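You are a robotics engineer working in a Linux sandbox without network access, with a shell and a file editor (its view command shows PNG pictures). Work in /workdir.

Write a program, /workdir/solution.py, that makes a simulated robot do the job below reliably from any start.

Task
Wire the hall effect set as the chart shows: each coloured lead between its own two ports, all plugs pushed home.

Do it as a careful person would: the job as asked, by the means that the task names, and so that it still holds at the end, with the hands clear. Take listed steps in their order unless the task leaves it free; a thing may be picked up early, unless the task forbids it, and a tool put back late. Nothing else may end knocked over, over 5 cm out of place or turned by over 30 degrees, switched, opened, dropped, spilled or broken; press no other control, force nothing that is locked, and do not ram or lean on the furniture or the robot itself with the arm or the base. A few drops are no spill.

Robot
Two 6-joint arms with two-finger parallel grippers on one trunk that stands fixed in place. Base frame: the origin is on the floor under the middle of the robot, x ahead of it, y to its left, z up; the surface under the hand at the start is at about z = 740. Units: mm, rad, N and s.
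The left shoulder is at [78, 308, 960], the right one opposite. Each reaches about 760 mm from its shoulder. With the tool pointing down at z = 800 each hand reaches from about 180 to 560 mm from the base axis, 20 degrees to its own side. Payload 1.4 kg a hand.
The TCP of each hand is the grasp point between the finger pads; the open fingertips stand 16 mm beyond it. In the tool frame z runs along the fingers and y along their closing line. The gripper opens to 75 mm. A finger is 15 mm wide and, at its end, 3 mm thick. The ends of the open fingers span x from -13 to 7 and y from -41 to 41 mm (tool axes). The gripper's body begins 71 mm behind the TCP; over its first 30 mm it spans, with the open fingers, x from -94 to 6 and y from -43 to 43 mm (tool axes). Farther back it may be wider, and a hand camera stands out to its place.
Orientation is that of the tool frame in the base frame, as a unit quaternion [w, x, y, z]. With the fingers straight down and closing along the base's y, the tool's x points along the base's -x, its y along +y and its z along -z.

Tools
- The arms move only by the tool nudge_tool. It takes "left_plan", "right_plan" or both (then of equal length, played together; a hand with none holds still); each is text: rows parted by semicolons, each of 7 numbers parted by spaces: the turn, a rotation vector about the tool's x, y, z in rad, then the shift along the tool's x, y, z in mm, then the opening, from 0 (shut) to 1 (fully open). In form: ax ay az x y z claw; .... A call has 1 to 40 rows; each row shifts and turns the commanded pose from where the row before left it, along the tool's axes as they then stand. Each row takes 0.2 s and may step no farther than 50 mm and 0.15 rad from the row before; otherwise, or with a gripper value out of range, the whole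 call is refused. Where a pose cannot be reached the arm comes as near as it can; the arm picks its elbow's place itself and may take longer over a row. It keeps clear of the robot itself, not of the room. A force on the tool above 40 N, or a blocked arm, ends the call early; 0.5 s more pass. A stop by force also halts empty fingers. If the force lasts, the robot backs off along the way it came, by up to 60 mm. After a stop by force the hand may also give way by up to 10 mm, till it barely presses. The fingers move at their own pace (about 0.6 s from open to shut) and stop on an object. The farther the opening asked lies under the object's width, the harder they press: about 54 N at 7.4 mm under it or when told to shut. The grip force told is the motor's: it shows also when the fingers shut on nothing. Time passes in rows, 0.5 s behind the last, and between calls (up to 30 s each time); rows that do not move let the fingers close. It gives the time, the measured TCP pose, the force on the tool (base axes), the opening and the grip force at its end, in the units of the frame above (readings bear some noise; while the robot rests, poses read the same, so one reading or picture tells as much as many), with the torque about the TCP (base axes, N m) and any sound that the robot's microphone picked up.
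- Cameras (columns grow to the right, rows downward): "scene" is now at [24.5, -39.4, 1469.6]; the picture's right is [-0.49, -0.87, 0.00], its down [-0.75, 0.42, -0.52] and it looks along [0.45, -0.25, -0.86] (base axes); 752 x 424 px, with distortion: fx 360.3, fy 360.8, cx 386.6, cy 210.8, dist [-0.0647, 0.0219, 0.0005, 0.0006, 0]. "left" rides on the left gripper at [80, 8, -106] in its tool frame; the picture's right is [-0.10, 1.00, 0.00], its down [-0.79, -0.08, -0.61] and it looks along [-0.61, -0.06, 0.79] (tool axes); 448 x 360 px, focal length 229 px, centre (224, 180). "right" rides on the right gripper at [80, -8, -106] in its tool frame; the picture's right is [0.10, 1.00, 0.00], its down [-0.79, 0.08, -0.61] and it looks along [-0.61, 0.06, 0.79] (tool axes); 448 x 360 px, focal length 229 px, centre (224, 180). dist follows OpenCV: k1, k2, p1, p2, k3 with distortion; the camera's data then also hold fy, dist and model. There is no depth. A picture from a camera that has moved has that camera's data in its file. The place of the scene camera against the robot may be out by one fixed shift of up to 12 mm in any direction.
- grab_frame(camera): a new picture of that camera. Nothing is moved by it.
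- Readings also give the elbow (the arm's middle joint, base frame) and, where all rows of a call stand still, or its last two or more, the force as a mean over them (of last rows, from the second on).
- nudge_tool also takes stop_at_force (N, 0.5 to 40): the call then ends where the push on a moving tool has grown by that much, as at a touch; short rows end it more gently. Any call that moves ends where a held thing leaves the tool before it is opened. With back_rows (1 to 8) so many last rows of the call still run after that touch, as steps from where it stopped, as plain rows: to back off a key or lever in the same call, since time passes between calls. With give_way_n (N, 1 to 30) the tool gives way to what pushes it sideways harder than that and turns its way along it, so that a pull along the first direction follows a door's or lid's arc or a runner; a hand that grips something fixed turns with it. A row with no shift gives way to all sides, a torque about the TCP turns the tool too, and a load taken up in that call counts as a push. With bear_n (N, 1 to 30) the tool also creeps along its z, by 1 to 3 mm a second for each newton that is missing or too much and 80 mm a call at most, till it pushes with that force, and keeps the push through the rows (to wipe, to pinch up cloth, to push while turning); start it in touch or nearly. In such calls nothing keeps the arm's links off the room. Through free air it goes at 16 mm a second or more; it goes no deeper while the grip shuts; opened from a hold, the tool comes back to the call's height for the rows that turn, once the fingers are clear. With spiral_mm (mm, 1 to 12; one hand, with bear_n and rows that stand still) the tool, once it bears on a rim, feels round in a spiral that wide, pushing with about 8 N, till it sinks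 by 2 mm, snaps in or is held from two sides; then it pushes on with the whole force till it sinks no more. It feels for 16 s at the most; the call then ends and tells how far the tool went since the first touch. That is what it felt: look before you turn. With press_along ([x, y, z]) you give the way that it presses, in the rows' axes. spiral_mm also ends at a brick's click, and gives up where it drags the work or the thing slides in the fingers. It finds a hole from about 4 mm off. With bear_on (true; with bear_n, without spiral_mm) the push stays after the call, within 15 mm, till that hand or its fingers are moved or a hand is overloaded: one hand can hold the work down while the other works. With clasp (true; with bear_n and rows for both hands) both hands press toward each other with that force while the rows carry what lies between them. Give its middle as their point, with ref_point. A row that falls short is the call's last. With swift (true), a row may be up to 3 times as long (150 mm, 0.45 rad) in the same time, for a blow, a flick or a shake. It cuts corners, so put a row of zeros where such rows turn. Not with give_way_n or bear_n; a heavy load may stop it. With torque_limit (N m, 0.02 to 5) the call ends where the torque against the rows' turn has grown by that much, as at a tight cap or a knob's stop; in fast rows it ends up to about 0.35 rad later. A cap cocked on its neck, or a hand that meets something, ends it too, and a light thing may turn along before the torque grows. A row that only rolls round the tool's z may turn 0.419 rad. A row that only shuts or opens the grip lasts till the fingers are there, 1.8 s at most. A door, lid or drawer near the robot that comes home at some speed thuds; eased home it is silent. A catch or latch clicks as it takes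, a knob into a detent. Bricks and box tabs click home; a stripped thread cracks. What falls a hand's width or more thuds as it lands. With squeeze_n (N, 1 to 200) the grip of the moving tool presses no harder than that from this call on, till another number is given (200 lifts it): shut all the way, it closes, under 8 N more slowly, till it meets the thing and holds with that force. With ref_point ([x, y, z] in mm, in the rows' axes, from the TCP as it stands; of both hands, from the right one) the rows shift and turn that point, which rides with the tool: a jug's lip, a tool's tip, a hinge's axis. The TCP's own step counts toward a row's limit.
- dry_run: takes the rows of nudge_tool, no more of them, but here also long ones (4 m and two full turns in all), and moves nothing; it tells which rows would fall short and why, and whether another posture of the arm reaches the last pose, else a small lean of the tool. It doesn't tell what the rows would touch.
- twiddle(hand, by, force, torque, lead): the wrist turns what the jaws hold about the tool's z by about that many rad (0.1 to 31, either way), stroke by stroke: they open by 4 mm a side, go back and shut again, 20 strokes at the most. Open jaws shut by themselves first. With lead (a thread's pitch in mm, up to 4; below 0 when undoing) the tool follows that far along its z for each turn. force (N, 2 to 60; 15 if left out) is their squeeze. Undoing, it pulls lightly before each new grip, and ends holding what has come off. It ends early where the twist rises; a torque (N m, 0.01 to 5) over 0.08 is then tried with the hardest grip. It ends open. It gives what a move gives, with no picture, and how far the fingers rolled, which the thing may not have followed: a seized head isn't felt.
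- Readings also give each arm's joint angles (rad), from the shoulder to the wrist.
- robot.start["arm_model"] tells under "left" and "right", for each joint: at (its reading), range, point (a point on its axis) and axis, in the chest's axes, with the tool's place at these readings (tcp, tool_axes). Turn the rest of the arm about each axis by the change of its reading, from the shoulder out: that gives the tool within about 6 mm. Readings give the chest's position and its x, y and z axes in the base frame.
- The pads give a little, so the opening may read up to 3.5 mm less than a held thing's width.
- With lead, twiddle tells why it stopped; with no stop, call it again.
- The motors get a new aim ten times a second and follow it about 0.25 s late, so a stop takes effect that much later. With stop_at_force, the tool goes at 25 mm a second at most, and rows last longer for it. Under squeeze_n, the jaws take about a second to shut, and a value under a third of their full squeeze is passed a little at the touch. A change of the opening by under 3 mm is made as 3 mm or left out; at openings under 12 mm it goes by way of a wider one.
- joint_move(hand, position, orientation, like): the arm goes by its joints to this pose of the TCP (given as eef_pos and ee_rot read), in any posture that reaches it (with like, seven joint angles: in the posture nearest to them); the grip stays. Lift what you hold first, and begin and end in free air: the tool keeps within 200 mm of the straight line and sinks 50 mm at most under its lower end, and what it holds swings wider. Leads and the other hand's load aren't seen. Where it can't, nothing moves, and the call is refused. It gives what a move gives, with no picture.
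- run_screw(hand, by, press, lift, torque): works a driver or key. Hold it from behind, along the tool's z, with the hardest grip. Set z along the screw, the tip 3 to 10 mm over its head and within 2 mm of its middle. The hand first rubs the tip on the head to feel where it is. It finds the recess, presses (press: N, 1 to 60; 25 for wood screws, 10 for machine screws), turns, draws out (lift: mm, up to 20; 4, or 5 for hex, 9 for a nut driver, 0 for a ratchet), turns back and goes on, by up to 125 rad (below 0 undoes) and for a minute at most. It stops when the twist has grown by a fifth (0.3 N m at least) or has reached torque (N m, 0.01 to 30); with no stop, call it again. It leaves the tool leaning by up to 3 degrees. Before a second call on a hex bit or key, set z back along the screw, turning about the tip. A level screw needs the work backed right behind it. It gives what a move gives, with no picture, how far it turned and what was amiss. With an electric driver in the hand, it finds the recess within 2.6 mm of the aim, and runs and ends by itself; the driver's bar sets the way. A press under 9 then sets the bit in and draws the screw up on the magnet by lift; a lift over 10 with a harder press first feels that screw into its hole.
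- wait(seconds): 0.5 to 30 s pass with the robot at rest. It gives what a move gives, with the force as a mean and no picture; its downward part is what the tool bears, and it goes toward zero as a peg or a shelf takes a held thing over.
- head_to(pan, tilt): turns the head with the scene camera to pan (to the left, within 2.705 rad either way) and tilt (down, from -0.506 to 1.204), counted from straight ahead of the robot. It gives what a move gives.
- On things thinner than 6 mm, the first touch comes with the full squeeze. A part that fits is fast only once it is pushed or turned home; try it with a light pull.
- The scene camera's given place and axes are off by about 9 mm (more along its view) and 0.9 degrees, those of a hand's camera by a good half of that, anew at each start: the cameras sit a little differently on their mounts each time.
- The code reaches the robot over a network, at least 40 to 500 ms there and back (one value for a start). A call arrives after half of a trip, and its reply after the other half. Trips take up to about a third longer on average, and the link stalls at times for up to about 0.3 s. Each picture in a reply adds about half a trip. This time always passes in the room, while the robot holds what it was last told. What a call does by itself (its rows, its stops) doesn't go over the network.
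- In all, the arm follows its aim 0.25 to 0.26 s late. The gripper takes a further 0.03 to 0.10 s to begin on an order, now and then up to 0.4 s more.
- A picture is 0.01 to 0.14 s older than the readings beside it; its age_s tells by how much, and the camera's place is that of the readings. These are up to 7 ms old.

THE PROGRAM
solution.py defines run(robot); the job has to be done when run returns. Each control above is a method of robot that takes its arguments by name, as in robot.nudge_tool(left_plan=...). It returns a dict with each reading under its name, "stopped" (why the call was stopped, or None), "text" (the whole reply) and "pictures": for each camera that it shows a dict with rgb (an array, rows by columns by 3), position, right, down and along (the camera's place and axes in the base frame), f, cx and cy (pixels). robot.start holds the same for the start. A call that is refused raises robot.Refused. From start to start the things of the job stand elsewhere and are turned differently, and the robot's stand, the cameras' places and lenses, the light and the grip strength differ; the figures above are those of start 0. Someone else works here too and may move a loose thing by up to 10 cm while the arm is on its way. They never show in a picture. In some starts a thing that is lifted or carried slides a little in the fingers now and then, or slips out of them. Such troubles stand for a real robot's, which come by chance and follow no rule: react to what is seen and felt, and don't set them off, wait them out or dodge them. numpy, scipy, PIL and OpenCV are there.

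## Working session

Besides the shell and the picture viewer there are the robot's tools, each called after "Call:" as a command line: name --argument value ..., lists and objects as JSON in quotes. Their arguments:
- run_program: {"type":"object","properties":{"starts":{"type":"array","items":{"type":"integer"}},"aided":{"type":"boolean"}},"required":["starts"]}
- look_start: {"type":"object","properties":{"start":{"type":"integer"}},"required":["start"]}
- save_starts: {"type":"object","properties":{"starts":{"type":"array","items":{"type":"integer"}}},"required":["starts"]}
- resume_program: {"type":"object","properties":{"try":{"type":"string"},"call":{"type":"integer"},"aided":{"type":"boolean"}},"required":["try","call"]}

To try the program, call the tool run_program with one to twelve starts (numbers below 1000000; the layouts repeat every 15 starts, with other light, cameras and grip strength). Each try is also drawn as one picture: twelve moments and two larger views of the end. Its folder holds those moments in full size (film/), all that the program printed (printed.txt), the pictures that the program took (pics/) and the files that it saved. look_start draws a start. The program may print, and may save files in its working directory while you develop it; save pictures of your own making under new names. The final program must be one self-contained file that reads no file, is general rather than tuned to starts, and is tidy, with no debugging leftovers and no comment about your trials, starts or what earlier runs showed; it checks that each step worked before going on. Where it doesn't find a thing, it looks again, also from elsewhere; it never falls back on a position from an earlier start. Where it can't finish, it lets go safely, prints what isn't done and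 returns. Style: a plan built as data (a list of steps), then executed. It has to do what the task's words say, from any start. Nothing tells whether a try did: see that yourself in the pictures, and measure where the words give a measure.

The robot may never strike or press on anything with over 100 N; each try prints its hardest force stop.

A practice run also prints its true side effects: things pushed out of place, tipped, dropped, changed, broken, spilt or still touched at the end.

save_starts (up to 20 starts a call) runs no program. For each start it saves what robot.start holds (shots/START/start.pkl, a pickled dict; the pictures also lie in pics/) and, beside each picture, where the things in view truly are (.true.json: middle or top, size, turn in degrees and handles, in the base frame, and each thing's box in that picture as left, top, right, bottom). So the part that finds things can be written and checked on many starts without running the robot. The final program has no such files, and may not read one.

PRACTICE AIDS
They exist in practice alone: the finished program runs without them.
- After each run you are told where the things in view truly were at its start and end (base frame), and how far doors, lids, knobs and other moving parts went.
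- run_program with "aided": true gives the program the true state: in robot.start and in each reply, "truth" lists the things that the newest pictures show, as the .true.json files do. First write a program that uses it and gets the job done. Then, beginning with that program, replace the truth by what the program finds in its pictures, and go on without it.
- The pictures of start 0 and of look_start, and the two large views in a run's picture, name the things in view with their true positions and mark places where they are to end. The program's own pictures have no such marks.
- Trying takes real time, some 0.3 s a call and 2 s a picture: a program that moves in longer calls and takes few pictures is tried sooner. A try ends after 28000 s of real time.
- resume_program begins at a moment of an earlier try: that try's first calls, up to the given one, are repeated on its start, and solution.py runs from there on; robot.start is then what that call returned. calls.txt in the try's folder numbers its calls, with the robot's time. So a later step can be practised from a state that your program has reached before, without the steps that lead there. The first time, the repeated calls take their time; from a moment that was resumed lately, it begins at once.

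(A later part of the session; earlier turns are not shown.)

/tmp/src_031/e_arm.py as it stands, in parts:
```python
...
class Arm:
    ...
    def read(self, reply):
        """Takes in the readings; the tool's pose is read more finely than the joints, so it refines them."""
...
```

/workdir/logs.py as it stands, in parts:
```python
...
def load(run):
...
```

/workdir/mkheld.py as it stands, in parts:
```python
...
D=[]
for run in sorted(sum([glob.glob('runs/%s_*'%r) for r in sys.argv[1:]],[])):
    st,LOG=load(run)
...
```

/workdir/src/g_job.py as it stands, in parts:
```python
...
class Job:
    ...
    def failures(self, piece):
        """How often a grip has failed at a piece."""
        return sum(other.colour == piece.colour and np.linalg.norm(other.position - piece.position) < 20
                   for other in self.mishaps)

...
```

Call:
run_program --starts '[76,77,78,79,80,81,82,83,84,85,86,87]'

```text
start 76: the program ran to its end; ended at 1054 s after 563 calls; force stops 2, the hardest at 40 N; side effects: none; picture: runs/031_start76/film.png
truly, at the start (base frame, mm): blue lead middle [303.0, 270.0, 743.0]; blue plug middle [404.0, 339.0, 745.0], turned -76.0 degrees; blue plug middle [424.0, 256.0, 745.0], turned -76.0 degrees; red lead middle [293.0, 134.0, 743.0]; red plug middle [390.0, 207.0, 745.0], turned -74.0 degrees; red plug middle [414.0, 125.0, 745.0], turned -74.0 degrees; white lead middle [299.0, 14.0, 743.0]; white plug middle [415.0, 51.0, 745.0], turned -93.0 degrees; white plug middle [412.0, -34.0, 745.0], turned -93.0 degrees; black lead middle [253.0, -126.0, 743.0]; black plug middle [370.0, -88.0, 745.0], turned -92.0 degrees; black plug middle [366.0, -173.0, 745.0], turned -92.0 degrees; yellow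 lead middle [321.0, -278.0, 743.0]; yellow plug middle [438.0, -242.0, 745.0], turned -93.0 degrees; yellow plug middle [433.0, -327.0, 745.0], turned -93.0 degrees; green lead middle [328.0, -394.0, 743.0]
truly, at the end (base frame, mm): blue lead middle [386.0, -221.0, 764.0]; blue plug middle [493.0, -128.0, 776.0], turned -90.0 degrees; blue plug middle [493.0, -305.0, 776.0], turned -90.0 degrees; red lead middle [386.0, 96.0, 758.0]; red plug middle [493.0, 185.0, 776.0], turned -90.0 degrees; red plug middle [493.0, 7.0, 776.0], turned -90.0 degrees; white lead middle [387.0, -268.0, 762.0]; white plug middle [493.0, -350.0, 776.0], turned 91.0 degrees; white plug middle [493.0, -173.0, 776.0], turned -90.0 degrees; black lead middle [394.0, 33.0, 764.0]; black plug middle [493.0, -83.0, 776.0], turned -90.0 degrees; black plug middle [493.0, 140.0, 776.0], turned 89.0 degrees; yellow lead middle [394.0, -149.0, 758.0]; yellow plug middle [493.0, -38.0, 776.0], turned -90.0 degrees; yellow plug middle [493.0, -260.0, 776.0], turned -90.0 degrees; green lead middle [417.0, 156.0, 764.0]
green lead: the plug stands in port GUARD short of home
blue lead: the blue plug at -84, -32, turned 53 lies too close to another cord
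blue lead: the blue plug at -85, -32, turned 53 lies too close to another cord
blue lead: the blue cord at -99, -50, turned -125 lies too close to another cord
blue lead: the blue cord at -189, -112, turned -18 lies too close to another cord
blue lead: the blue cord at -182, -23, turned 4 lies too close to another cord
blue lead: the blue cord at -127, -43, turned -33 lies too close to another cord

start 77: the program ran to its end; ended at 805 s after 485 calls; force stops 4, the hardest at 40 N; side effects: none; picture: runs/031_start77/film.png
truly, at the start (base frame, mm): blue lead middle [269.0, 215.0, 742.0]; blue plug middle [370.0, 283.0, 745.0], turned -77.0 degrees; blue plug middle [390.0, 200.0, 745.0], turned -77.0 degrees; red lead middle [337.0, 72.0, 743.0]; red plug middle [436.0, 144.0, 745.0], turned -72.0 degrees; red plug middle [459.0, 64.0, 745.0], turned -79.0 degrees; white lead middle [366.0, 59.0, 743.0]; white plug middle [481.0, 103.0, 745.0], turned -90.0 degrees; white plug middle [480.0, 17.0, 745.0], turned -85.0 degrees; black lead middle [385.0, -69.0, 743.0]; black plug middle [494.0, -15.0, 745.0], turned -84.0 degrees; black plug middle [503.0, -99.0, 745.0], turned -84.0 degrees; yellow lead middle [309.0, -154.0, 743.0]; yellow plug middle [431.0, -154.0, 745.0], turned -110.0 degrees; yellow plug middle [402.0, -233.0, 745.0], turned -110.0 degrees; green lead middle [321.0, -292.0, 743.0]
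truly, at the end (base frame, mm): blue lead middle [455.0, -171.0, 764.0]; blue plug middle [543.0, -255.0, 776.0], turned -91.0 degrees; blue plug middle [543.0, -78.0, 776.0], turned -90.0 degrees; red lead middle [471.0, 156.0, 766.0]; red plug middle [543.0, 235.0, 776.0], turned -90.0 degrees; red plug middle [543.0, 57.0, 776.0], turned -90.0 degrees; white lead middle [465.0, -223.0, 761.0]; white plug middle [543.0, -123.0, 776.0], turned -90.0 degrees; white plug middle [543.0, -300.0, 776.0], turned 90.0 degrees; black lead middle [444.0, 79.0, 758.0]; black plug middle [543.0, 190.0, 776.0], turned -90.0 degrees; black plug middle [543.0, -33.0, 776.0], turned -90.0 degrees; yellow lead middle [443.0, -98.0, 759.0]; yellow plug middle [543.0, 12.0, 776.0], turned -90.0 degrees; yellow plug middle [543.0, -210.0, 776.0], turned -90.0 degrees; green lead middle [501.0, 208.0, 764.0]
black lead: the black plug at -31, 29, turned 21 lies too close to another cord
black lead: the black plug at -31, 29, turned 21 lies too close to another cord
red lead: the plug stands in port 1 short of home
blue lead: left arm: stopped in row 1 (left hand): the force on the tool passed its limit at 40 N (the readings are from after the stop); the commanded pose is now the measured one

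start 78: the program ran to its end; ended at 837 s after 478 calls; force stops 2, the hardest at 40 N; side effects: none; picture: runs/031_start78/film.png
truly, at the start (base frame, mm): blue lead middle [238.0, 185.0, 741.0]; blue plug middle [329.0, 267.0, 745.0], turned -68.0 degrees; blue plug middle [360.0, 189.0, 745.0], turned -68.0 degrees; red lead middle [347.0, 86.0, 743.0]; red plug middle [460.0, 133.0, 745.0], turned -88.0 degrees; red plug middle [463.0, 48.0, 745.0], turned -88.0 degrees; white lead middle [318.0, -42.0, 743.0]; white plug middle [436.0, 4.0, 745.0], turned -85.0 degrees; white plug middle [428.0, -80.0, 745.0], turned -87.0 degrees; black lead middle [357.0, -64.0, 743.0]; black plug middle [478.0, -45.0, 745.0], turned -102.0 degrees; black plug middle [459.0, -129.0, 745.0], turned -98.0 degrees; yellow lead middle [329.0, -241.0, 743.0]; yellow plug middle [440.0, -190.0, 745.0], turned -86.0 degrees; yellow plug middle [447.0, -275.0, 745.0], turned -86.0 degrees; green lead middle [337.0, -288.0, 743.0]
truly, at the end (base frame, mm): blue lead middle [435.0, -170.0, 764.0]; blue plug middle [543.0, -78.0, 776.0], turned -90.0 degrees; blue plug middle [543.0, -256.0, 776.0], turned -89.0 degrees; red lead middle [437.0, 146.0, 756.0]; red plug middle [543.0, 235.0, 776.0], turned -90.0 degrees; red plug middle [543.0, 57.0, 776.0], turned -90.0 degrees; white lead middle [437.0, -215.0, 764.0]; white plug middle [543.0, -300.0, 776.0], turned 90.0 degrees; white plug middle [543.0, -123.0, 776.0], turned -90.0 degrees; black lead middle [444.0, 77.0, 756.0]; black plug middle [543.0, 190.0, 776.0], turned -90.0 degrees; black plug middle [543.0, -33.0, 776.0], turned -90.0 degrees; yellow lead middle [466.0, -98.0,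 761.0]; yellow plug middle [543.0, -210.0, 776.0], turned -90.0 degrees; yellow plug middle [543.0, 12.0, 776.0], turned -90.0 degrees; green lead middle [449.0, 191.0, 771.0]
white lead: the white plug at -121, 11, turned -41 lies too close to another cord

start 79: the program ran to its end; ended at 1094 s after 535 calls; force stops 2, the hardest at 49 N; side effects: none; picture: runs/031_start79/film.png
truly, at the start (base frame, mm): blue lead middle [286.0, 178.0, 743.0]; blue plug middle [386.0, 239.0, 745.0], turned -79.0 degrees; blue plug middle [413.0, 157.0, 745.0], turned -83.0 degrees; red lead middle [288.0, 158.0, 743.0]; red plug middle [407.0, 188.0, 745.0], turned -96.0 degrees; red plug middle [397.0, 104.0, 745.0], turned -97.0 degrees; white lead middle [302.0, -41.0, 743.0]; white plug middle [379.0, 54.0, 745.0], turned -59.0 degrees; white plug middle [422.0, -20.0, 745.0], turned -59.0 degrees; black lead middle [303.0, -154.0, 743.0]; black plug middle [411.0, -97.0, 745.0], turned -83.0 degrees; black plug middle [422.0, -182.0, 745.0], turned -84.0 degrees; yellow lead middle [254.0, -212.0, 744.0]; yellow plug middle [376.0, -225.0, 745.0], turned -115.0 degrees; yellow plug middle [338.0, -301.0, 745.0], turned -117.0 degrees; green lead middle [310.0, -406.0, 743.0]
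truly, at the end (base frame, mm): blue lead middle [443.0, -226.0, 766.0]; blue plug middle [493.0, -128.0, 776.0], turned -90.0 degrees; blue plug middle [493.0, -305.0, 776.0], turned -90.0 degrees; red lead middle [386.0, 94.0, 760.0]; red plug middle [493.0, 185.0, 776.0], turned -90.0 degrees; red plug middle [493.0, 7.0, 776.0], turned -90.0 degrees; white lead middle [392.0, -257.0, 764.0]; white plug middle [493.0, -350.0, 776.0], turned 90.0 degrees; white plug middle [493.0, -173.0, 776.0], turned -90.0 degrees; black lead middle [428.0, 27.0, 777.0]; black plug middle [493.0, 140.0, 776.0], turned 90.0 degrees; black plug middle [493.0, -83.0, 776.0], turned -90.0 degrees; yellow lead middle [393.0, -149.0, 759.0]; yellow plug middle [493.0, -38.0, 776.0], turned -90.0 degrees; yellow plug middle [493.0, -260.0, 776.0], turned -90.0 degrees; green lead middle [389.0, 144.0, 768.0]
green lead: the green plug at -168, -67, turned -46 lies too close to another cord
yellow lead: right arm: stopped in row 14 (right hand): the force on the tool passed its limit at 40 N (the readings are from after the stop); the commanded pose is now the measured one
yellow lead: right arm: stopped in row 17 (right hand): the force on the tool passed its limit at 49 N (the readings are from after the stop); the commanded pose is now the measured one

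start 80: the program ran to its end; ended at 1224 s after 624 calls; force stops 0; side effects: none; picture: runs/031_start80/film.png
truly, at the start (base frame, mm): blue lead middle [289.0, 232.0, 743.0]; blue plug middle [400.0, 283.0, 745.0], turned -86.0 degrees; blue plug middle [406.0, 198.0, 745.0], turned -86.0 degrees; red lead middle [384.0, 87.0, 743.0]; red plug middle [494.0, 139.0, 745.0], turned -85.0 degrees; red plug middle [501.0, 54.0, 745.0], turned -85.0 degrees; white lead middle [329.0, -9.0, 743.0]; white plug middle [447.0, 21.0, 745.0], turned -96.0 degrees; white plug middle [438.0, -63.0, 745.0], turned -96.0 degrees; black lead middle [368.0, -184.0, 743.0]; black plug middle [487.0, -153.0, 745.0], turned -96.0 degrees; black plug middle [478.0, -239.0, 745.0], turned -96.0 degrees; yellow lead middle [283.0, -214.0, 743.0]; yellow plug middle [404.0, -196.0, 745.0], turned -102.0 degrees; yellow plug middle [386.0, -279.0, 745.0], turned -102.0 degrees; green lead middle [331.0, -481.0, 743.0]
truly, at the end (base frame, mm): blue lead middle [438.0, -265.0, 767.0]; blue plug middle [543.0, -178.0, 776.0], turned -90.0 degrees; blue plug middle [543.0, -355.0, 776.0], turned 90.0 degrees; red lead middle [437.0, 47.0, 756.0]; red plug middle [543.0, 135.0, 776.0], turned -90.0 degrees; red plug middle [543.0, -43.0, 776.0], turned -90.0 degrees; white lead middle [492.0, -329.0, 757.0]; white plug middle [543.0, -223.0, 776.0], turned 91.0 degrees; white plug middle [543.0, -400.0, 776.0], turned 90.0 degrees; black lead middle [444.0, -18.0, 762.0]; black plug middle [543.0, 90.0, 776.0], turned -90.0 degrees; black plug middle [543.0, -133.0, 776.0], turned -90.0 degrees; yellow lead middle [443.0, -197.0, 760.0]; yellow plug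 middle [543.0, -88.0, 776.0], turned -90.0 degrees; yellow plug middle [543.0, -310.0, 776.0], turned -90.0 degrees; green lead middle [452.0, 83.0, 769.0]
white lead: right arm: stopped in row 21 (right hand): the arm was blocked; the commanded pose is now the measured one
white lead: the plug did not go into port PROBE as it was held
white lead: the plug did not go into port FIELD as it was held
white lead: the white plug at -150, -261, turned 31 lies too close to another cord
white lead: the plug did not go into port FIELD as it was held
white lead: the white plug at -148, -215, turned 33 lies too close to another cord
white lead: the white plug at -148, -215, turned 33 lies too close to another cord
white lead: the plug stands in port FIELD short of home

start 81: the program ran to its end; ended at 754 s after 457 calls; force stops 0; side effects: none; picture: runs/031_start81/film.png
truly, at the start (base frame, mm): blue lead middle [305.0, 314.0, 741.0]; blue plug middle [425.0, 287.0, 745.0], turned -124.0 degrees; blue plug middle [379.0, 218.0, 745.0], turned -120.0 degrees; red lead middle [329.0, 182.0, 743.0]; red plug middle [451.0, 176.0, 745.0], turned -112.0 degrees; red plug middle [417.0, 98.0, 745.0], turned -113.0 degrees; white lead middle [322.0, 11.0, 743.0]; white plug middle [441.0, 38.0, 745.0], turned -97.0 degrees; white plug middle [430.0, -46.0, 745.0], turned -97.0 degrees; black lead middle [316.0, -164.0, 743.0]; black plug middle [432.0, -124.0, 745.0], turned -91.0 degrees; black plug middle [430.0, -209.0, 745.0], turned -91.0 degrees; yellow lead middle [273.0, -330.0, 743.0]; yellow plug middle [390.0, -293.0, 745.0], turned -93.0 degrees; yellow plug middle [386.0, -378.0, 745.0], turned -93.0 degrees; green lead middle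 [363.0, -535.0, 743.0]
truly, at the end (base frame, mm): blue lead middle [405.0, -271.0, 763.0]; blue plug middle [493.0, -355.0, 776.0], turned -91.0 degrees; blue plug middle [493.0, -178.0, 776.0], turned -90.0 degrees; red lead middle [389.0, 38.0, 764.0]; red plug middle [493.0, -43.0, 776.0], turned 90.0 degrees; red plug middle [493.0, 135.0, 776.0], turned -90.0 degrees; white lead middle [392.0, -325.0, 759.0]; white plug middle [493.0, -400.0, 775.0], turned 90.0 degrees; white plug middle [493.0, -223.0, 776.0], turned -90.0 degrees; black lead middle [419.0, -23.0, 763.0]; black plug middle [493.0, -132.0, 776.0], turned -90.0 degrees; black plug middle [493.0, 90.0, 776.0], turned -90.0 degrees; yellow lead middle [393.0, -199.0, 757.0]; yellow plug middle [493.0, -88.0, 776.0], turned -90.0 degrees; yellow plug middle [493.0, -310.0, 776.0], turned -90.0 degrees; green lead middle [388.0, 97.0, 763.0]
black lead: the black plug at -80, -99, turned -1 cannot be taken as it lies

start 82: the program ran to its end; ended at 771 s after 475 calls; force stops 0; side effects: none; picture: runs/031_start82/film.png
truly, at the start (base frame, mm): blue lead middle [279.0, 204.0, 742.0]; blue plug middle [399.0, 251.0, 745.0], turned -81.0 degrees; blue plug middle [388.0, 168.0, 745.0], turned -89.0 degrees; red lead middle [281.0, 96.0, 743.0]; red plug middle [398.0, 115.0, 745.0], turned -101.0 degrees; red plug middle [389.0, 35.0, 745.0], turned -101.0 degrees; white lead middle [327.0, -113.0, 743.0]; white plug middle [400.0, -14.0, 745.0], turned -58.0 degrees; white plug middle [446.0, -88.0, 745.0], turned -57.0 degrees; black lead middle [316.0, -195.0, 743.0]; black plug middle [430.0, -159.0, 745.0], turned -94.0 degrees; black plug middle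 [430.0, -235.0, 745.0], turned -90.0 degrees; yellow lead middle [387.0, -378.0, 743.0]; yellow plug middle [461.0, -281.0, 745.0], turned -58.0 degrees; yellow plug middle [507.0, -353.0, 745.0], turned -58.0 degrees; green lead middle [382.0, -553.0, 743.0]
truly, at the end (base frame, mm): blue lead middle [501.0, -285.0, 766.0]; blue plug middle [543.0, -178.0, 776.0], turned -90.0 degrees; blue plug middle [543.0, -355.0, 775.0], turned -90.0 degrees; red lead middle [440.0, 33.0, 774.0]; red plug middle [543.0, -43.0, 776.0], turned 90.0 degrees; red plug middle [543.0, 135.0, 776.0], turned -90.0 degrees; white lead middle [436.0, -312.0, 757.0]; white plug middle [543.0, -223.0, 776.0], turned -90.0 degrees; white plug middle [543.0, -400.0, 776.0], turned -90.0 degrees; black lead middle [443.0, -24.0, 763.0]; black plug middle [543.0, 90.0, 776.0], turned 90.0 degrees; black plug middle [543.0, -133.0, 776.0], turned -90.0 degrees; yellow lead middle [444.0, -198.0, 755.0]; yellow plug middle [543.0, -88.0, 776.0], turned -90.0 degrees; yellow plug middle [543.0, -310.0, 776.0], turned -90.0 degrees; green lead middle [438.0, 98.0, 765.0]
black lead: the black plug at -130, -125, turned 0 lies too close to another cord

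start 83: the program ran to its end; ended at 1098 s after 645 calls; force stops 0; side effects: none; picture: runs/031_start83/film.png
truly, at the start (base frame, mm): blue lead middle [336.0, 244.0, 744.0]; blue plug middle [427.0, 331.0, 745.0], turned -65.0 degrees; blue plug middle [455.0, 248.0, 746.0], turned -64.0 degrees; red lead middle [386.0, 181.0, 743.0]; red plug middle [508.0, 211.0, 745.0], turned -94.0 degrees; red plug middle [492.0, 128.0, 745.0], turned -95.0 degrees; white lead middle [354.0, 108.0, 743.0]; white plug middle [471.0, 75.0, 745.0], turned -125.0 degrees; white plug middle [422.0, 6.0, 745.0], turned -126.0 degrees; black lead middle [379.0, -113.0, 743.0]; black plug middle [492.0, -65.0, 745.0], turned -87.0 degrees; black plug middle [496.0, -150.0, 745.0], turned -87.0 degrees; yellow lead middle [261.0, -199.0, 743.0]; yellow plug middle [372.0, -146.0, 746.0], turned -86.0 degrees; yellow plug middle [378.0, -235.0, 745.0], turned -86.0 degrees; green lead middle [319.0, -302.0, 743.0]
truly, at the end (base frame, mm): blue lead middle [436.0, -217.0, 757.0]; blue plug middle [542.0, -128.0, 776.0], turned -90.0 degrees; blue plug middle [543.0, -305.0, 776.0], turned -90.0 degrees; red lead middle [442.0, 117.0, 759.0]; red plug middle [543.0, 185.0, 776.0], turned -90.0 degrees; red plug middle [543.0, 8.0, 776.0], turned -90.0 degrees; white lead middle [492.0, -301.0, 767.0]; white plug middle [543.0, -350.0, 776.0], turned -90.0 degrees; white plug middle [543.0, -173.0, 776.0], turned -90.0 degrees; black lead middle [510.0, 59.0, 789.0]; black plug middle [543.0, 140.0, 776.0], turned 91.0 degrees; black plug middle [543.0, -82.0, 776.0], turned -90.0 degrees; yellow lead middle [443.0, -147.0, 760.0]; yellow plug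 middle [543.0, -38.0, 776.0], turned -90.0 degrees; yellow plug middle [543.0, -260.0, 776.0], turned -90.0 degrees; green lead middle [439.0, 141.0, 761.0]
black lead: the black plug at -137, -27, turned -36 lies too close to another cord
black lead: the black plug at -141, 1, turned 72 lies too close to another cord
black lead: the black plug at -141, 1, turned 72 lies too close to another cord
black lead: the black plug at -174, -79, turned -125 is not there
black lead: the black plug at -113, -47, turned 19 is not there
green lead: the green plug at -200, -109, turned -71 lies too close to another cord
green lead: the hand is held back by 16 mm
green lead: the green plug at -141, 204, turned -103 lies too close to another cord
white lead: the white plug at -161, -235, turned -81 lies too close to another cord
white lead: the white plug at -161, -235, turned -81 lies too close to another cord
white lead: the plug did not go into port FIELD as it was held
yellow lead: the yellow plug at -122, -44, turned 15 lies too close to another cord
yellow lead: the yellow plug at -71, -68, turned -30 cannot be taken as it lies

start 84: the program ran to its end; ended at 684 s after 421 calls; force stops 1, the hardest at 40 N; side effects: none; picture: runs/031_start84/film.png
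truly, at the start (base frame, mm): blue lead middle [322.0, 158.0, 743.0]; blue plug middle [443.0, 170.0, 745.0], turned -105.0 degrees; blue plug middle [422.0, 88.0, 745.0], turned -105.0 degrees; red lead middle [327.0, 26.0, 743.0]; red plug middle [445.0, 35.0, 745.0], turned -106.0 degrees; red plug middle [427.0, -51.0, 745.0], turned -108.0 degrees; white lead middle [374.0, -60.0, 743.0]; white plug middle [483.0, -8.0, 745.0], turned -90.0 degrees; white plug middle [492.0, -93.0, 745.0], turned -86.0 degrees; black lead middle [307.0, -151.0, 743.0]; black plug middle [428.0, -139.0, 745.0], turned -105.0 degrees; black plug middle [406.0, -222.0, 745.0], turned -105.0 degrees; yellow lead middle [259.0, -248.0, 743.0]; yellow plug middle [362.0, -181.0, 746.0], turned -77.0 degrees; yellow plug middle [380.0, -264.0, 745.0], turned -77.0 degrees; green lead middle [308.0, -372.0, 743.0]
truly, at the end (base frame, mm): blue lead middle [438.0, -262.0, 768.0]; blue plug middle [543.0, -178.0, 776.0], turned -90.0 degrees; blue plug middle [543.0, -355.0, 776.0], turned 90.0 degrees; red lead middle [437.0, 46.0, 756.0]; red plug middle [543.0, 135.0, 776.0], turned -90.0 degrees; red plug middle [543.0, -43.0, 776.0], turned -90.0 degrees; white lead middle [438.0, -319.0, 760.0]; white plug middle [543.0, -400.0, 776.0], turned 90.0 degrees; white plug middle [543.0, -223.0, 776.0], turned -90.0 degrees; black lead middle [464.0, -20.0, 766.0]; black plug middle [543.0, -133.0, 776.0], turned -90.0 degrees; black plug middle [542.0, 90.0, 776.0], turned -90.0 degrees; yellow lead middle [444.0, -197.0, 759.0]; yellow plug middle [543.0, -88.0, 776.0], turned -90.0 degrees; yellow plug middle [543.0, -310.0, 776.0], turned -90.0 degrees; green lead middle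 [436.0, 90.0, 757.0]
blue lead: left arm cannot reach [-96.   8. 465.]

start 85: the program ran to its end; ended at 674 s after 411 calls; force stops 1, the hardest at 40 N; side effects: none; picture: runs/031_start85/film.png
truly, at the start (base frame, mm): blue lead middle [351.0, 282.0, 743.0]; blue plug middle [472.0, 290.0, 745.0], turned -106.0 degrees; blue plug middle [448.0, 209.0, 745.0], turned -106.0 degrees; red lead middle [325.0, 125.0, 743.0]; red plug middle [438.0, 172.0, 745.0], turned -88.0 degrees; red plug middle [441.0, 87.0, 745.0], turned -88.0 degrees; white lead middle [250.0, -80.0, 743.0]; white plug middle [372.0, -83.0, 745.0], turned -113.0 degrees; white plug middle [340.0, -163.0, 745.0], turned -112.0 degrees; black lead middle [332.0, -53.0, 743.0]; black plug middle [447.0, -12.0, 745.0], turned -91.0 degrees; black plug middle [445.0, -97.0, 745.0], turned -90.0 degrees; yellow lead middle [276.0, -269.0, 743.0]; yellow plug middle [396.0, -292.0, 745.0], turned -121.0 degrees; yellow plug middle [351.0, -364.0, 745.0], turned -121.0 degrees; green lead middle [319.0, -498.0, 743.0]
truly, at the end (base frame, mm): blue lead middle [408.0, -268.0, 760.0]; blue plug middle [493.0, -355.0, 776.0], turned -90.0 degrees; blue plug middle [493.0, -178.0, 776.0], turned -90.0 degrees; red lead middle [386.0, 48.0, 757.0]; red plug middle [493.0, 135.0, 776.0], turned -90.0 degrees; red plug middle [493.0, -43.0, 776.0], turned -90.0 degrees; white lead middle [408.0, -318.0, 763.0]; white plug middle [493.0, -400.0, 776.0], turned -91.0 degrees; white plug middle [493.0, -223.0, 776.0], turned -90.0 degrees; black lead middle [393.0, -22.0, 756.0]; black plug middle [493.0, 90.0, 776.0], turned -90.0 degrees; black plug middle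 [493.0, -133.0, 776.0], turned -90.0 degrees; yellow lead middle [393.0, -200.0, 758.0]; yellow plug middle [493.0, -88.0, 776.0], turned -90.0 degrees; yellow plug middle [493.0, -310.0, 776.0], turned -90.0 degrees; green lead middle [389.0, 98.0, 767.0]

start 86: the program ran to its end; ended at 685 s after 399 calls; force stops 1, the hardest at 40 N; side effects: none; picture: runs/031_start86/film.png
truly, at the start (base frame, mm): blue lead middle [261.0, 218.0, 742.0]; blue plug middle [379.0, 248.0, 745.0], turned -96.0 degrees; blue plug middle [370.0, 164.0, 745.0], turned -96.0 degrees; red lead middle [378.0, 43.0, 743.0]; red plug middle [500.0, 43.0, 745.0], turned -110.0 degrees; red plug middle [470.0, -37.0, 745.0], turned -110.0 degrees; white lead middle [387.0, -146.0, 743.0]; white plug middle [494.0, -87.0, 745.0], turned -81.0 degrees; white plug middle [507.0, -171.0, 745.0], turned -81.0 degrees; black lead middle [311.0, -117.0, 744.0]; black plug middle [431.0, -140.0, 746.0], turned -122.0 degrees; black plug middle [387.0, -213.0, 746.0], turned -121.0 degrees; yellow lead middle [369.0, -258.0, 745.0]; yellow plug middle [486.0, -233.0, 745.0], turned -98.0 degrees; yellow plug middle [475.0, -317.0, 745.0], turned -98.0 degrees; green lead middle [252.0, -354.0, 742.0]
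truly, at the end (base frame, mm): blue lead middle [436.0, -266.0, 758.0]; blue plug middle [543.0, -178.0, 776.0], turned -90.0 degrees; blue plug middle [543.0, -355.0, 776.0], turned -90.0 degrees; red lead middle [436.0, 47.0, 757.0]; red plug middle [543.0, 135.0, 776.0], turned -90.0 degrees; red plug middle [543.0, -43.0, 776.0], turned -90.0 degrees; white lead middle [437.0, -307.0, 757.0]; white plug middle [543.0, -223.0, 776.0], turned -90.0 degrees; white plug middle [543.0, -400.0, 776.0], turned -90.0 degrees; black lead middle [444.0, -19.0, 763.0]; black plug middle [543.0, -133.0, 776.0], turned -90.0 degrees; black plug middle [543.0, 90.0, 776.0], turned 89.0 degrees; yellow lead middle [445.0, -196.0, 756.0]; yellow plug middle [543.0, -88.0, 776.0], turned -90.0 degrees; yellow plug middle [543.0, -310.0, 776.0], turned -90.0 degrees; green lead middle [436.0, 95.0, 763.0]

start 87: the program ran to its end; ended at 759 s after 477 calls; force stops 1, the hardest at 40 N; side effects: none; picture: runs/031_start87/film.png
truly, at the start (base frame, mm): blue lead middle [327.0, 316.0, 743.0]; blue plug middle [442.0, 357.0, 745.0], turned -91.0 degrees; blue plug middle [441.0, 272.0, 745.0], turned -91.0 degrees; red lead middle [332.0, 159.0, 743.0]; red plug middle [427.0, 236.0, 745.0], turned -71.0 degrees; red plug middle [454.0, 156.0, 745.0], turned -71.0 degrees; white lead middle [300.0, -59.0, 743.0]; white plug middle [401.0, 10.0, 745.0], turned -76.0 degrees; white plug middle [422.0, -73.0, 745.0], turned -76.0 degrees; black lead middle [379.0, -73.0, 743.0]; black plug middle [492.0, -30.0, 745.0], turned -88.0 degrees; black plug middle [495.0, -114.0, 745.0], turned -91.0 degrees; yellow lead middle [329.0, -188.0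, 743.0]; yellow plug middle [450.0, -179.0, 745.0], turned -106.0 degrees; yellow plug middle [427.0, -261.0, 745.0], turned -106.0 degrees; green lead middle [254.0, -276.0, 742.0]
truly, at the end (base frame, mm): blue lead middle [457.0, -168.0, 760.0]; blue plug middle [543.0, -255.0, 776.0], turned -90.0 degrees; blue plug middle [543.0, -78.0, 776.0], turned -90.0 degrees; red lead middle [436.0, 148.0, 757.0]; red plug middle [543.0, 235.0, 776.0], turned -90.0 degrees; red plug middle [543.0, 57.0, 776.0], turned -90.0 degrees; white lead middle [436.0, -210.0, 758.0]; white plug middle [543.0, -123.0, 776.0], turned -90.0 degrees; white plug middle [543.0, -300.0, 776.0], turned -91.0 degrees; black lead middle [444.0, 76.0, 756.0]; black plug middle [543.0, 190.0, 776.0], turned -90.0 degrees; black plug middle [543.0, -33.0, 776.0], turned -90.0 degrees; yellow lead middle [444.0, -101.0, 758.0]; yellow plug middle [543.0, 12.0, 776.0], turned -90.0 degrees; yellow plug middle [543.0, -210.0, 776.0], turned -90.0 degrees; green lead middle [436.0, 191.0, 759.0]
yellow lead: the yellow plug at -143, 17, turned 42 lies too close to another cord
yellow lead: the yellow plug at -143, 17, turned 42 lies too close to another cord
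yellow lead: the yellow plug at -109, -204, turned -18 is not there
```

```bash
cd /workdir; ls runs/031_start76 runs/031_start76/film; ls runs/031_start76/pics | tail -8; tail -5 runs/031_start76/calls.txt | cut -c1-200; grep -c 'Not done' runs/031_*/printed.txt | tr '\n' ' '
```

```text
runs/031_start76:
calls.txt
film
film.png
pics
printed.txt
solution.py

runs/031_start76/film:
00_0s.png
01_44s.png
02_84s.png
03_166s.png
04_238s.png
05_366s.png
06_484s.png
07_519s.png
08_570s.png
09_734s.png
10_870s.png
11_1054s.png
586_right.json
586_right.png
589_right.json
589_right.png
607_right.json
607_right.png
610_right.json
610_right.png
559 1046.6 s grab_frame
560 1047.2 s dry_run
561 1048.8 s nudge_tool
562 1049.0 s grab_frame
563 1054.2 s nudge_tool
runs/031_start76/printed.txt:0 runs/031_start77/printed.txt:0 runs/031_start78/printed.txt:0 runs/031_start79/printed.txt:0 runs/031_start80/printed.txt:0 runs/031_start81/printed.txt:0 runs/031_start82/printed.txt:0 runs/031_start83/printed.txt:0 runs/031_start84/printed.txt:0 runs/031_start85/printed.txt:0 runs/031_start86/printed.txt:0 runs/031_start87/printed.txt:0 
```

View /workdir/runs/031_start83/film.png

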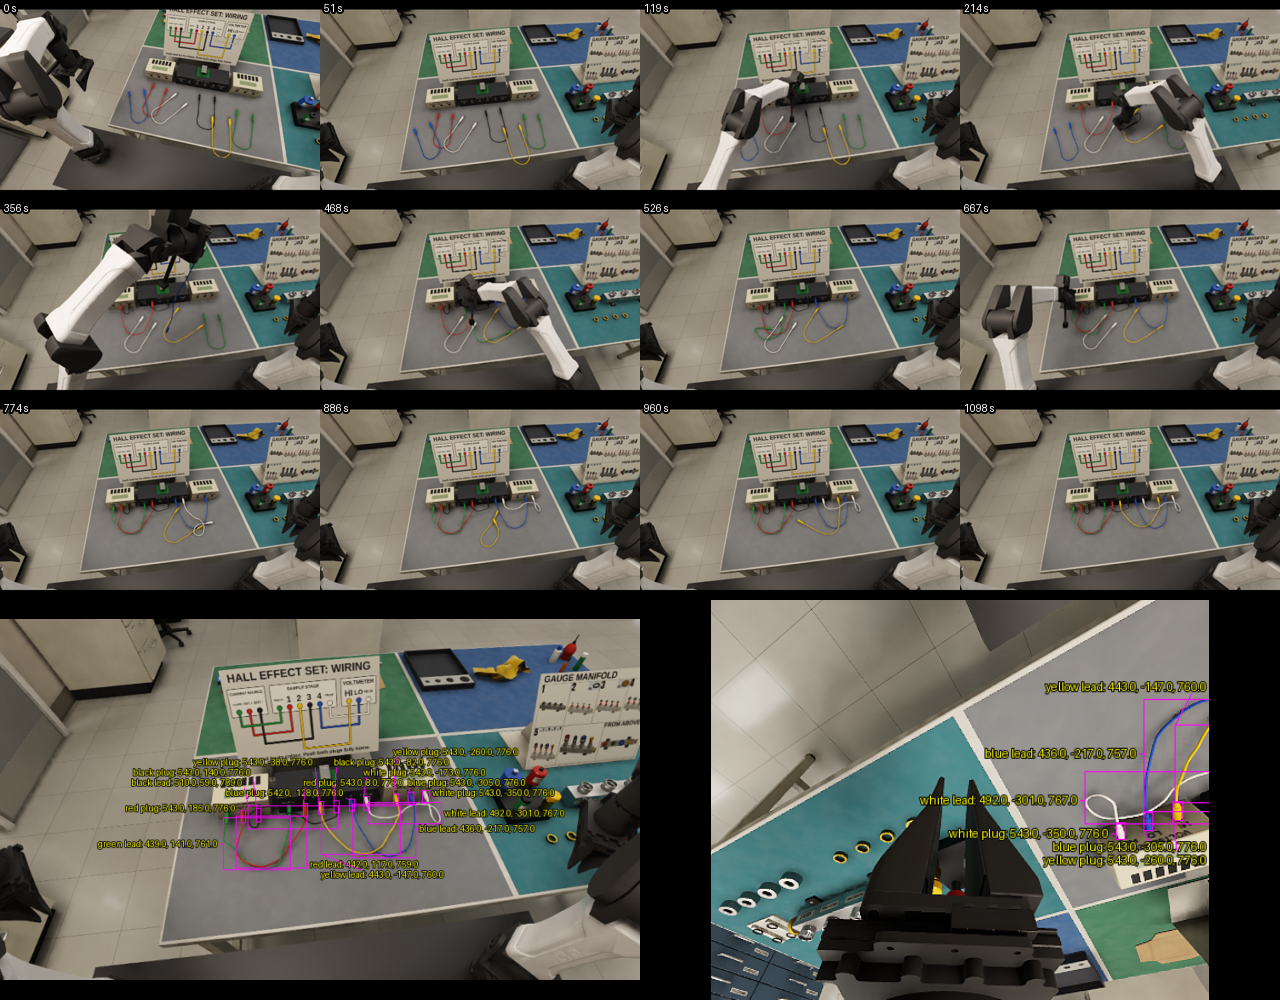

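```bash
cd /workdir; cat > green.py <<'EOF'
# green.py NNN : for each run the last left-hand inspection pictures of GUARD and SHIELD, and the end frame
import glob, sys, json, cv2, numpy as np
rows = []
for run in sorted(glob.glob('runs/%s_*' % sys.argv[1]), key=lambda r: int(r.split('start')[1])):
    pics = sorted(glob.glob(run + '/pics/*_left.json'), key=lambda p: int(p.split('/')[-1].split('_')[0]))
    insp = []
    for p in pics:
        j = json.load(open(p)); j = j.get('camera', j)
        if abs(j['right'][0]) > 0.8 and j['along'][2] < -0.3: insp.append((p, j['position'][1]))
    last = insp[-1][1]
    b = [p for p, y in insp if abs(y - last) < 60][-1]
    a = [p for p, y in insp if y - last > 110][-1]
    tiles = []
    for p in (a, b):
        im = cv2.imread(p[:-4] + 'png'); im = (255 * (im / 255.) ** .6).astype(np.uint8)
        tiles.append(cv2.resize(im[20:215, 144:304], None, fx=1.3, fy=1.3, interpolation=cv2.INTER_CUBIC))
    t = np.hstack(tiles); cv2.putText(t, run[5:], (2, 14), 0, .5, (0, 255, 255), 1); rows.append(t)
while len(rows) % 3: rows.append(rows[0] * 0)
cv2.imwrite('v/a.png', np.vstack([np.hstack(rows[k:k + 3]) for k in range(0, len(rows), 3)]))
EOF
python3 green.py 031
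```

```text
(no output)
```

View /workdir/v/a.png

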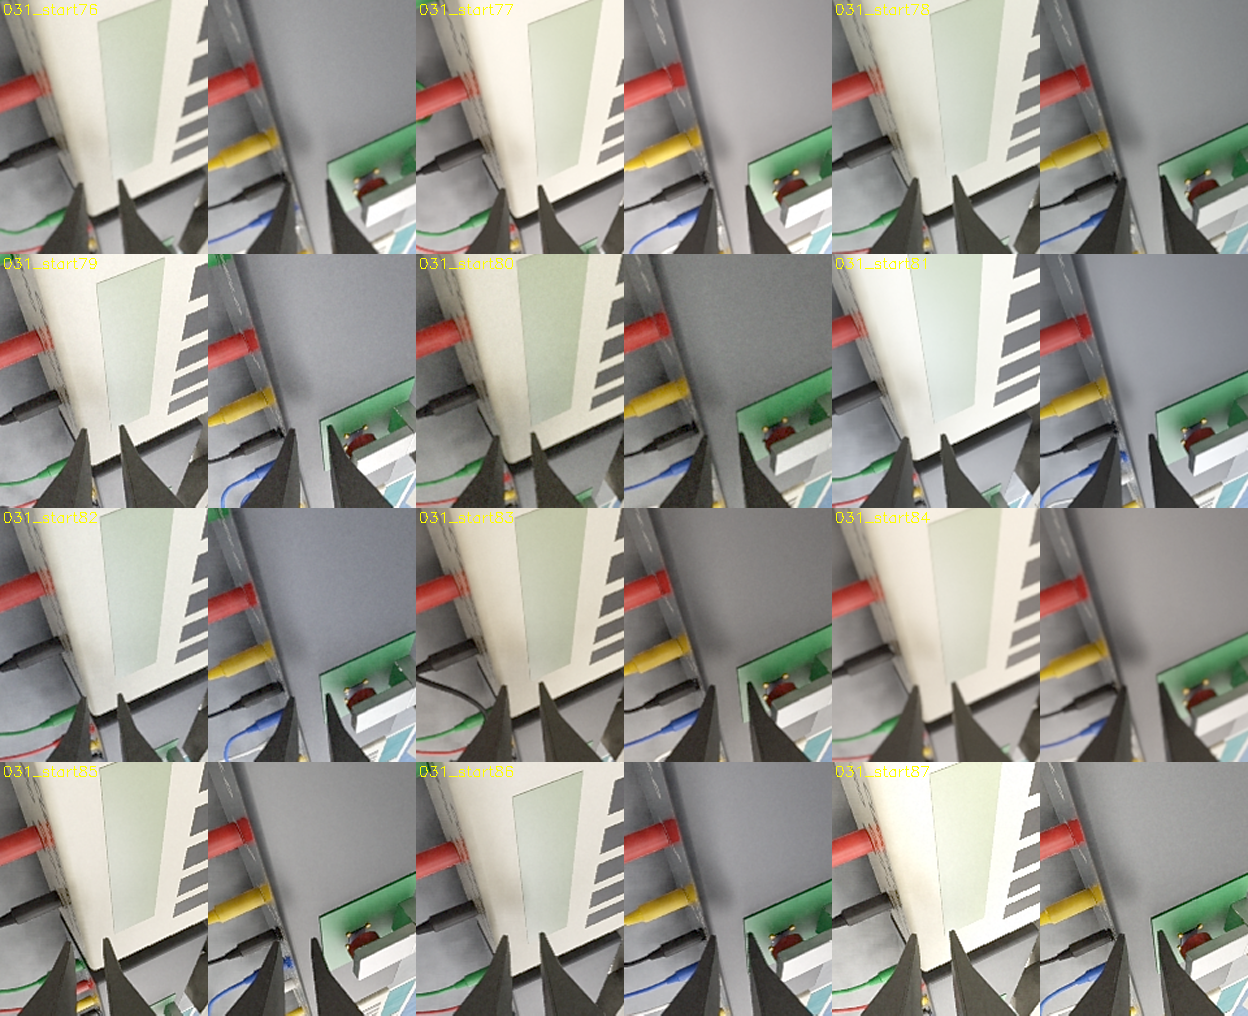

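```bash
cd /workdir; python3 - <<'EOF'
s=open('green.py').read()
s=s.replace("< 60][-1]","< 60][-2]").replace("> 110][-1]","> 110][-2]").replace("im[20:215, 144:304], None, fx=1.3, fy=1.3","im[0:170, 50:210], None, fx=1.3, fy=1.3")
open('green.py','w').write(s)
EOF
python3 green.py 031
```

```text
(no output)
```

View /workdir/v/a.png

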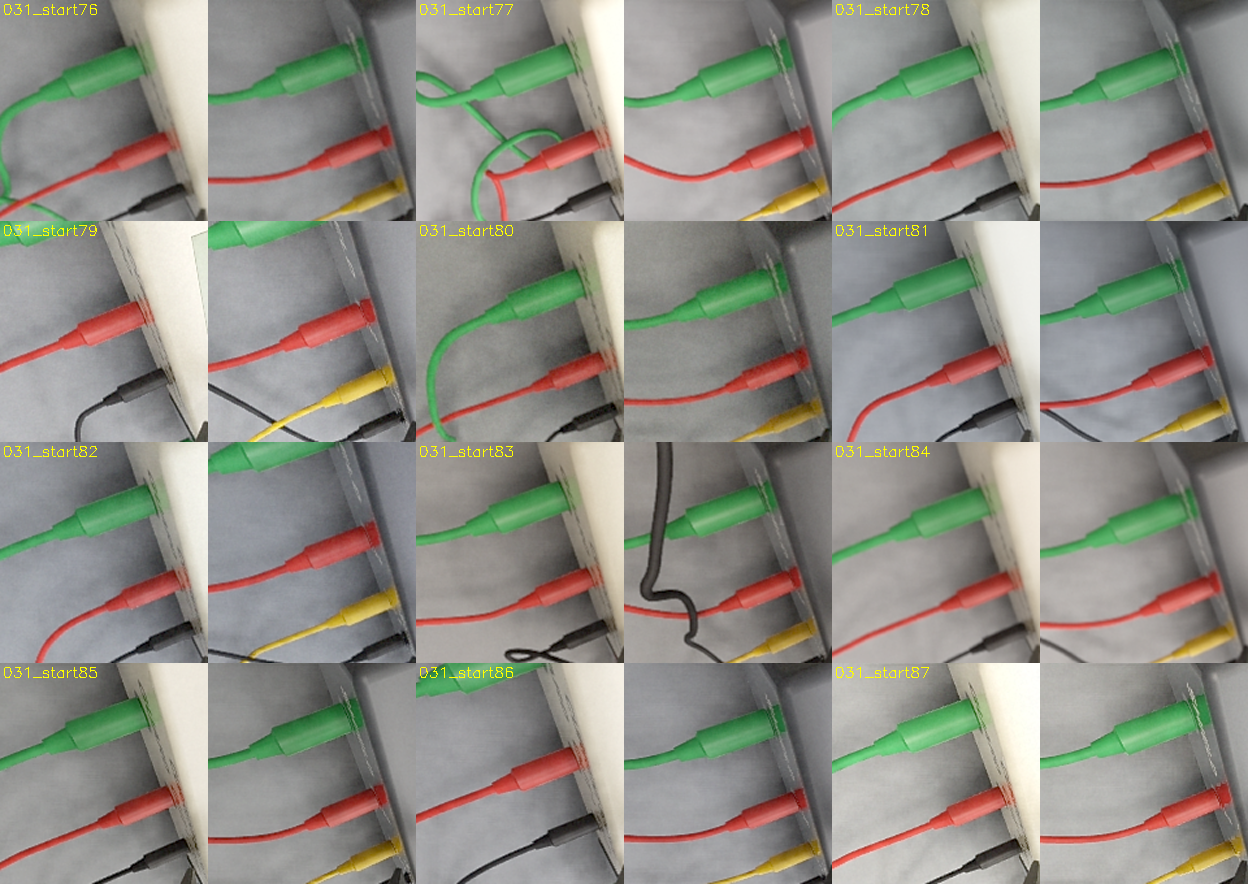

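```bash
cd /workdir; python3 - <<'EOF'
s=open('green.py').read()
i=s.index("    last = insp"); j=s.index("    tiles")
s=s[:i]+'''    top = max(y for _, y in insp)
    a = [p for p, y in insp if -26 < y - sorted(y for _, y in insp if y > top - 60)[0] - 20 < 26 and y > min(y for _, y in insp if y > top - 60) + 14][-1]
    low = min(y for _, y in insp)
    b = [p for p, y in insp if low + 14 < y < low + 28][-1]
'''+s[j:]
open('green.py','w').write(s)
EOF
python3 green.py 031; python3 -c "
import cv2,numpy as np
im=cv2.imread('v/a.png'); h=im.shape[0]//4; w=im.shape[1]//3
cv2.imwrite('v/a.png',np.hstack([im[h:2*h,:w],im[2*h:3*h,:w],im[3*h:,w:2*w]]))"
```

```text
Traceback (most recent call last):
  File "/workdir/green.py", line 13, in <module>
    b = [p for p, y in insp if low + 14 < y < low + 28][-1]
        ~~~~~~~~~~~~~~~~~~~~~~~~~~~~~~~~~~~~~~~~~~~~~~~^^^^
IndexError: list index out of range
```

View /workdir/v/a.png

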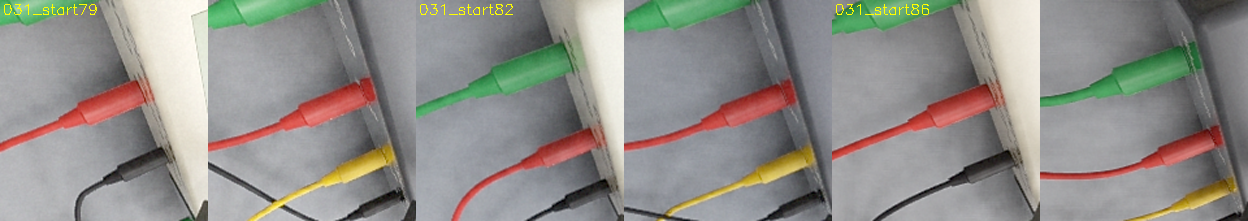

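```bash
cd /workdir; python3 - <<'EOF'
s=open('green.py').read()
i=s.index("    top = max"); j=s.index("    tiles")
s=s[:i]+'''    last = insp[-1][1]
    def widest(group):
        top = max(y for _, y in group[-3:]); return [p for p, y in group[-3:] if y > top - 6][-1]
    a, b = widest([e for e in insp if e[1] - last > 110]), widest([e for e in insp if abs(e[1] - last) < 60])
'''+s[j:]
open('green.py','w').write(s)
EOF
python3 green.py 031 && python3 -c "
import cv2,numpy as np
im=cv2.imread('v/a.png'); h=im.shape[0]//4; w=im.shape[1]//3
cv2.imwrite('v/a.png',np.hstack([im[h:2*h,:w],im[2*h:3*h,:w],im[3*h:,w:2*w]]))"
```

```text
(no output)
```

View /workdir/v/a.png

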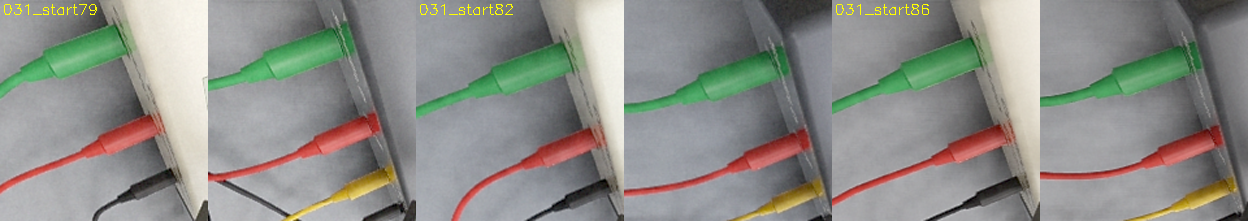

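```bash
cd /workdir; grep -v -E '(nudge_tool|grab_frame|dry_run|head_to)$' runs/031_start79/calls.txt | head -20; ls runs/031_start79/film; for s in 76 77 78 80 84 85 86 87; do echo $s $(grep joint_move runs/031_start$s/calls.txt | awk '{print $1"@"$2}'); done
```

```text
65 117.4 s joint_move
82 154.2 s joint_move
110 211.7 s joint_move
112 215.4 s joint_move
137 268.6 s joint_move
177 352.5 s joint_move
179 358.0 s joint_move
205 415.2 s joint_move
228 461.2 s joint_move
248 506.4 s joint_move
252 512.7 s joint_move
258 524.5 s joint_move
263 532.9 s joint_move
269 544.6 s joint_move
274 553.1 s joint_move
280 564.8 s joint_move
282 570.2 s joint_move
284 575.7 s joint_move
322 654.0 s joint_move
324 659.5 s joint_move
00_0s.png
01_44s.png
02_104s.png
03_159s.png
04_237s.png
05_351s.png
06_502s.png
07_589s.png
08_672s.png
09_792s.png
10_930s.png
11_1094s.png
76 62@89.9 64@93.1 101@156.1 128@208.7 130@213.9 153@254.7 155@259.8 157@263.7 159@267.0 161@270.4 172@293.8 190@328.7 200@348.2 202@353.0 204@358.1 206@363.4 208@366.9 230@403.8 256@454.7 259@458.9 267@472.1 334@609.8 344@629.3 367@669.5 369@674.5 371@678.6 373@682.2 375@685.8 377@689.3 394@719.1 404@738.8 406@743.8 408@748.9 410@754.0 433@794.4 459@844.3 461@849.2 463@854.3 465@859.4 488@899.8 490@904.9 521@967.8 523@972.8 525@978.2 548@1024.4 550@1029.5 552@1033.4
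77 62@76.8 140@212.0 142@216.7 144@221.6 146@225.1 148@228.3 174@274.0 197@312.1 199@316.6 201@321.4 227@366.0 229@370.5 231@375.1 233@379.8 235@382.4 237@385.2 248@408.6 250@413.3 252@417.9 275@456.3 293@485.5 303@503.3 305@507.9 328@543.9 330@548.6 345@569.5 358@596.8 381@635.8 397@655.7 425@703.9 436@722.4 450@742.7 452@747.4
78 69@95.4 71@100.1 94@138.0 96@143.0 98@148.2 109@167.5 123@188.7 146@227.3 148@232.4 174@281.6 177@285.7 185@298.5 187@303.4 189@308.3 191@313.3 193@316.1 222@364.8 224@369.7 226@373.0 243@401.6 253@420.2 255@425.2 278@466.1 280@470.9 282@475.9 284@480.8 286@485.9 325@559.8 335@578.1 358@616.2 373@637.3 382@659.1 388@668.6 390@673.3 392@678.2 394@683.1 434@753.5 436@758.2 438@763.2 440@766.9 442@770.5 444@773.9 446@777.2
80 62@101.9 64@107.4 87@150.7 110@195.5 140@251.9 142@257.1 144@262.4 162@296.2 164@301.0 228@426.3 230@429.8 353@653.1 355@658.7 357@664.1 359@668.1 361@672.1 372@697.0 374@702.4 376@707.9 410@776.3 433@824.3 435@829.4 461@885.6 463@890.7 465@896.2 467@901.8 490@948.4 516@1000.9 546@1055.2 563@1093.0 565@1098.4 567@1103.9 587@1139.8 595@1161.0 597@1166.3 599@1171.7
84 65@90.5 67@95.3 69@100.2 71@103.4 93@135.5 95@140.2 118@176.1 141@212.3 174@258.4 187@285.0 196@298.3 205@315.5 221@338.3 248@384.9 271@421.8 297@466.7 320@506.6 346@553.1 384@615.6 386@620.3 388@625.0
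85 54@65.6 67@91.4 97@138.9 130@193.6 132@198.1 134@201.0 156@234.7 158@239.5 160@244.2 162@249.1 164@252.2 189@294.1 191@298.8 193@303.9 195@307.0 217@340.6 219@345.3 246@394.0 269@430.9 271@435.6 289@464.7 299@482.1 322@516.4 324@521.1 326@525.9 328@529.1 353@573.5 355@578.0 378@616.0
86 62@85.1 73@103.7 87@125.9 89@130.8 107@162.0 124@189.8 126@194.5 128@199.3 130@204.4 153@241.7 179@288.8 202@326.9 228@375.5 251@413.5 266@435.6 279@463.9 281@468.6 283@473.5 306@512.3 332@559.7 334@564.4 336@569.2 338@574.1 340@579.2 363@620.9
87 26@31.5 64@77.9 76@96.1 104@138.8 130@184.6 132@189.3 134@194.0 136@198.7 138@201.6 170@246.6 176@255.8 178@260.2 180@264.9 182@268.0 199@293.6 209@310.9 211@315.5 213@320.3 215@325.2 238@360.4 240@365.1 242@369.8 244@374.7 246@378.0 272@422.7 325@509.8 327@514.4 329@517.3 346@546.6 356@563.8 375@592.0 381@601.0 383@605.7 410@652.2 419@665.0 442@700.6 450@715.2
```

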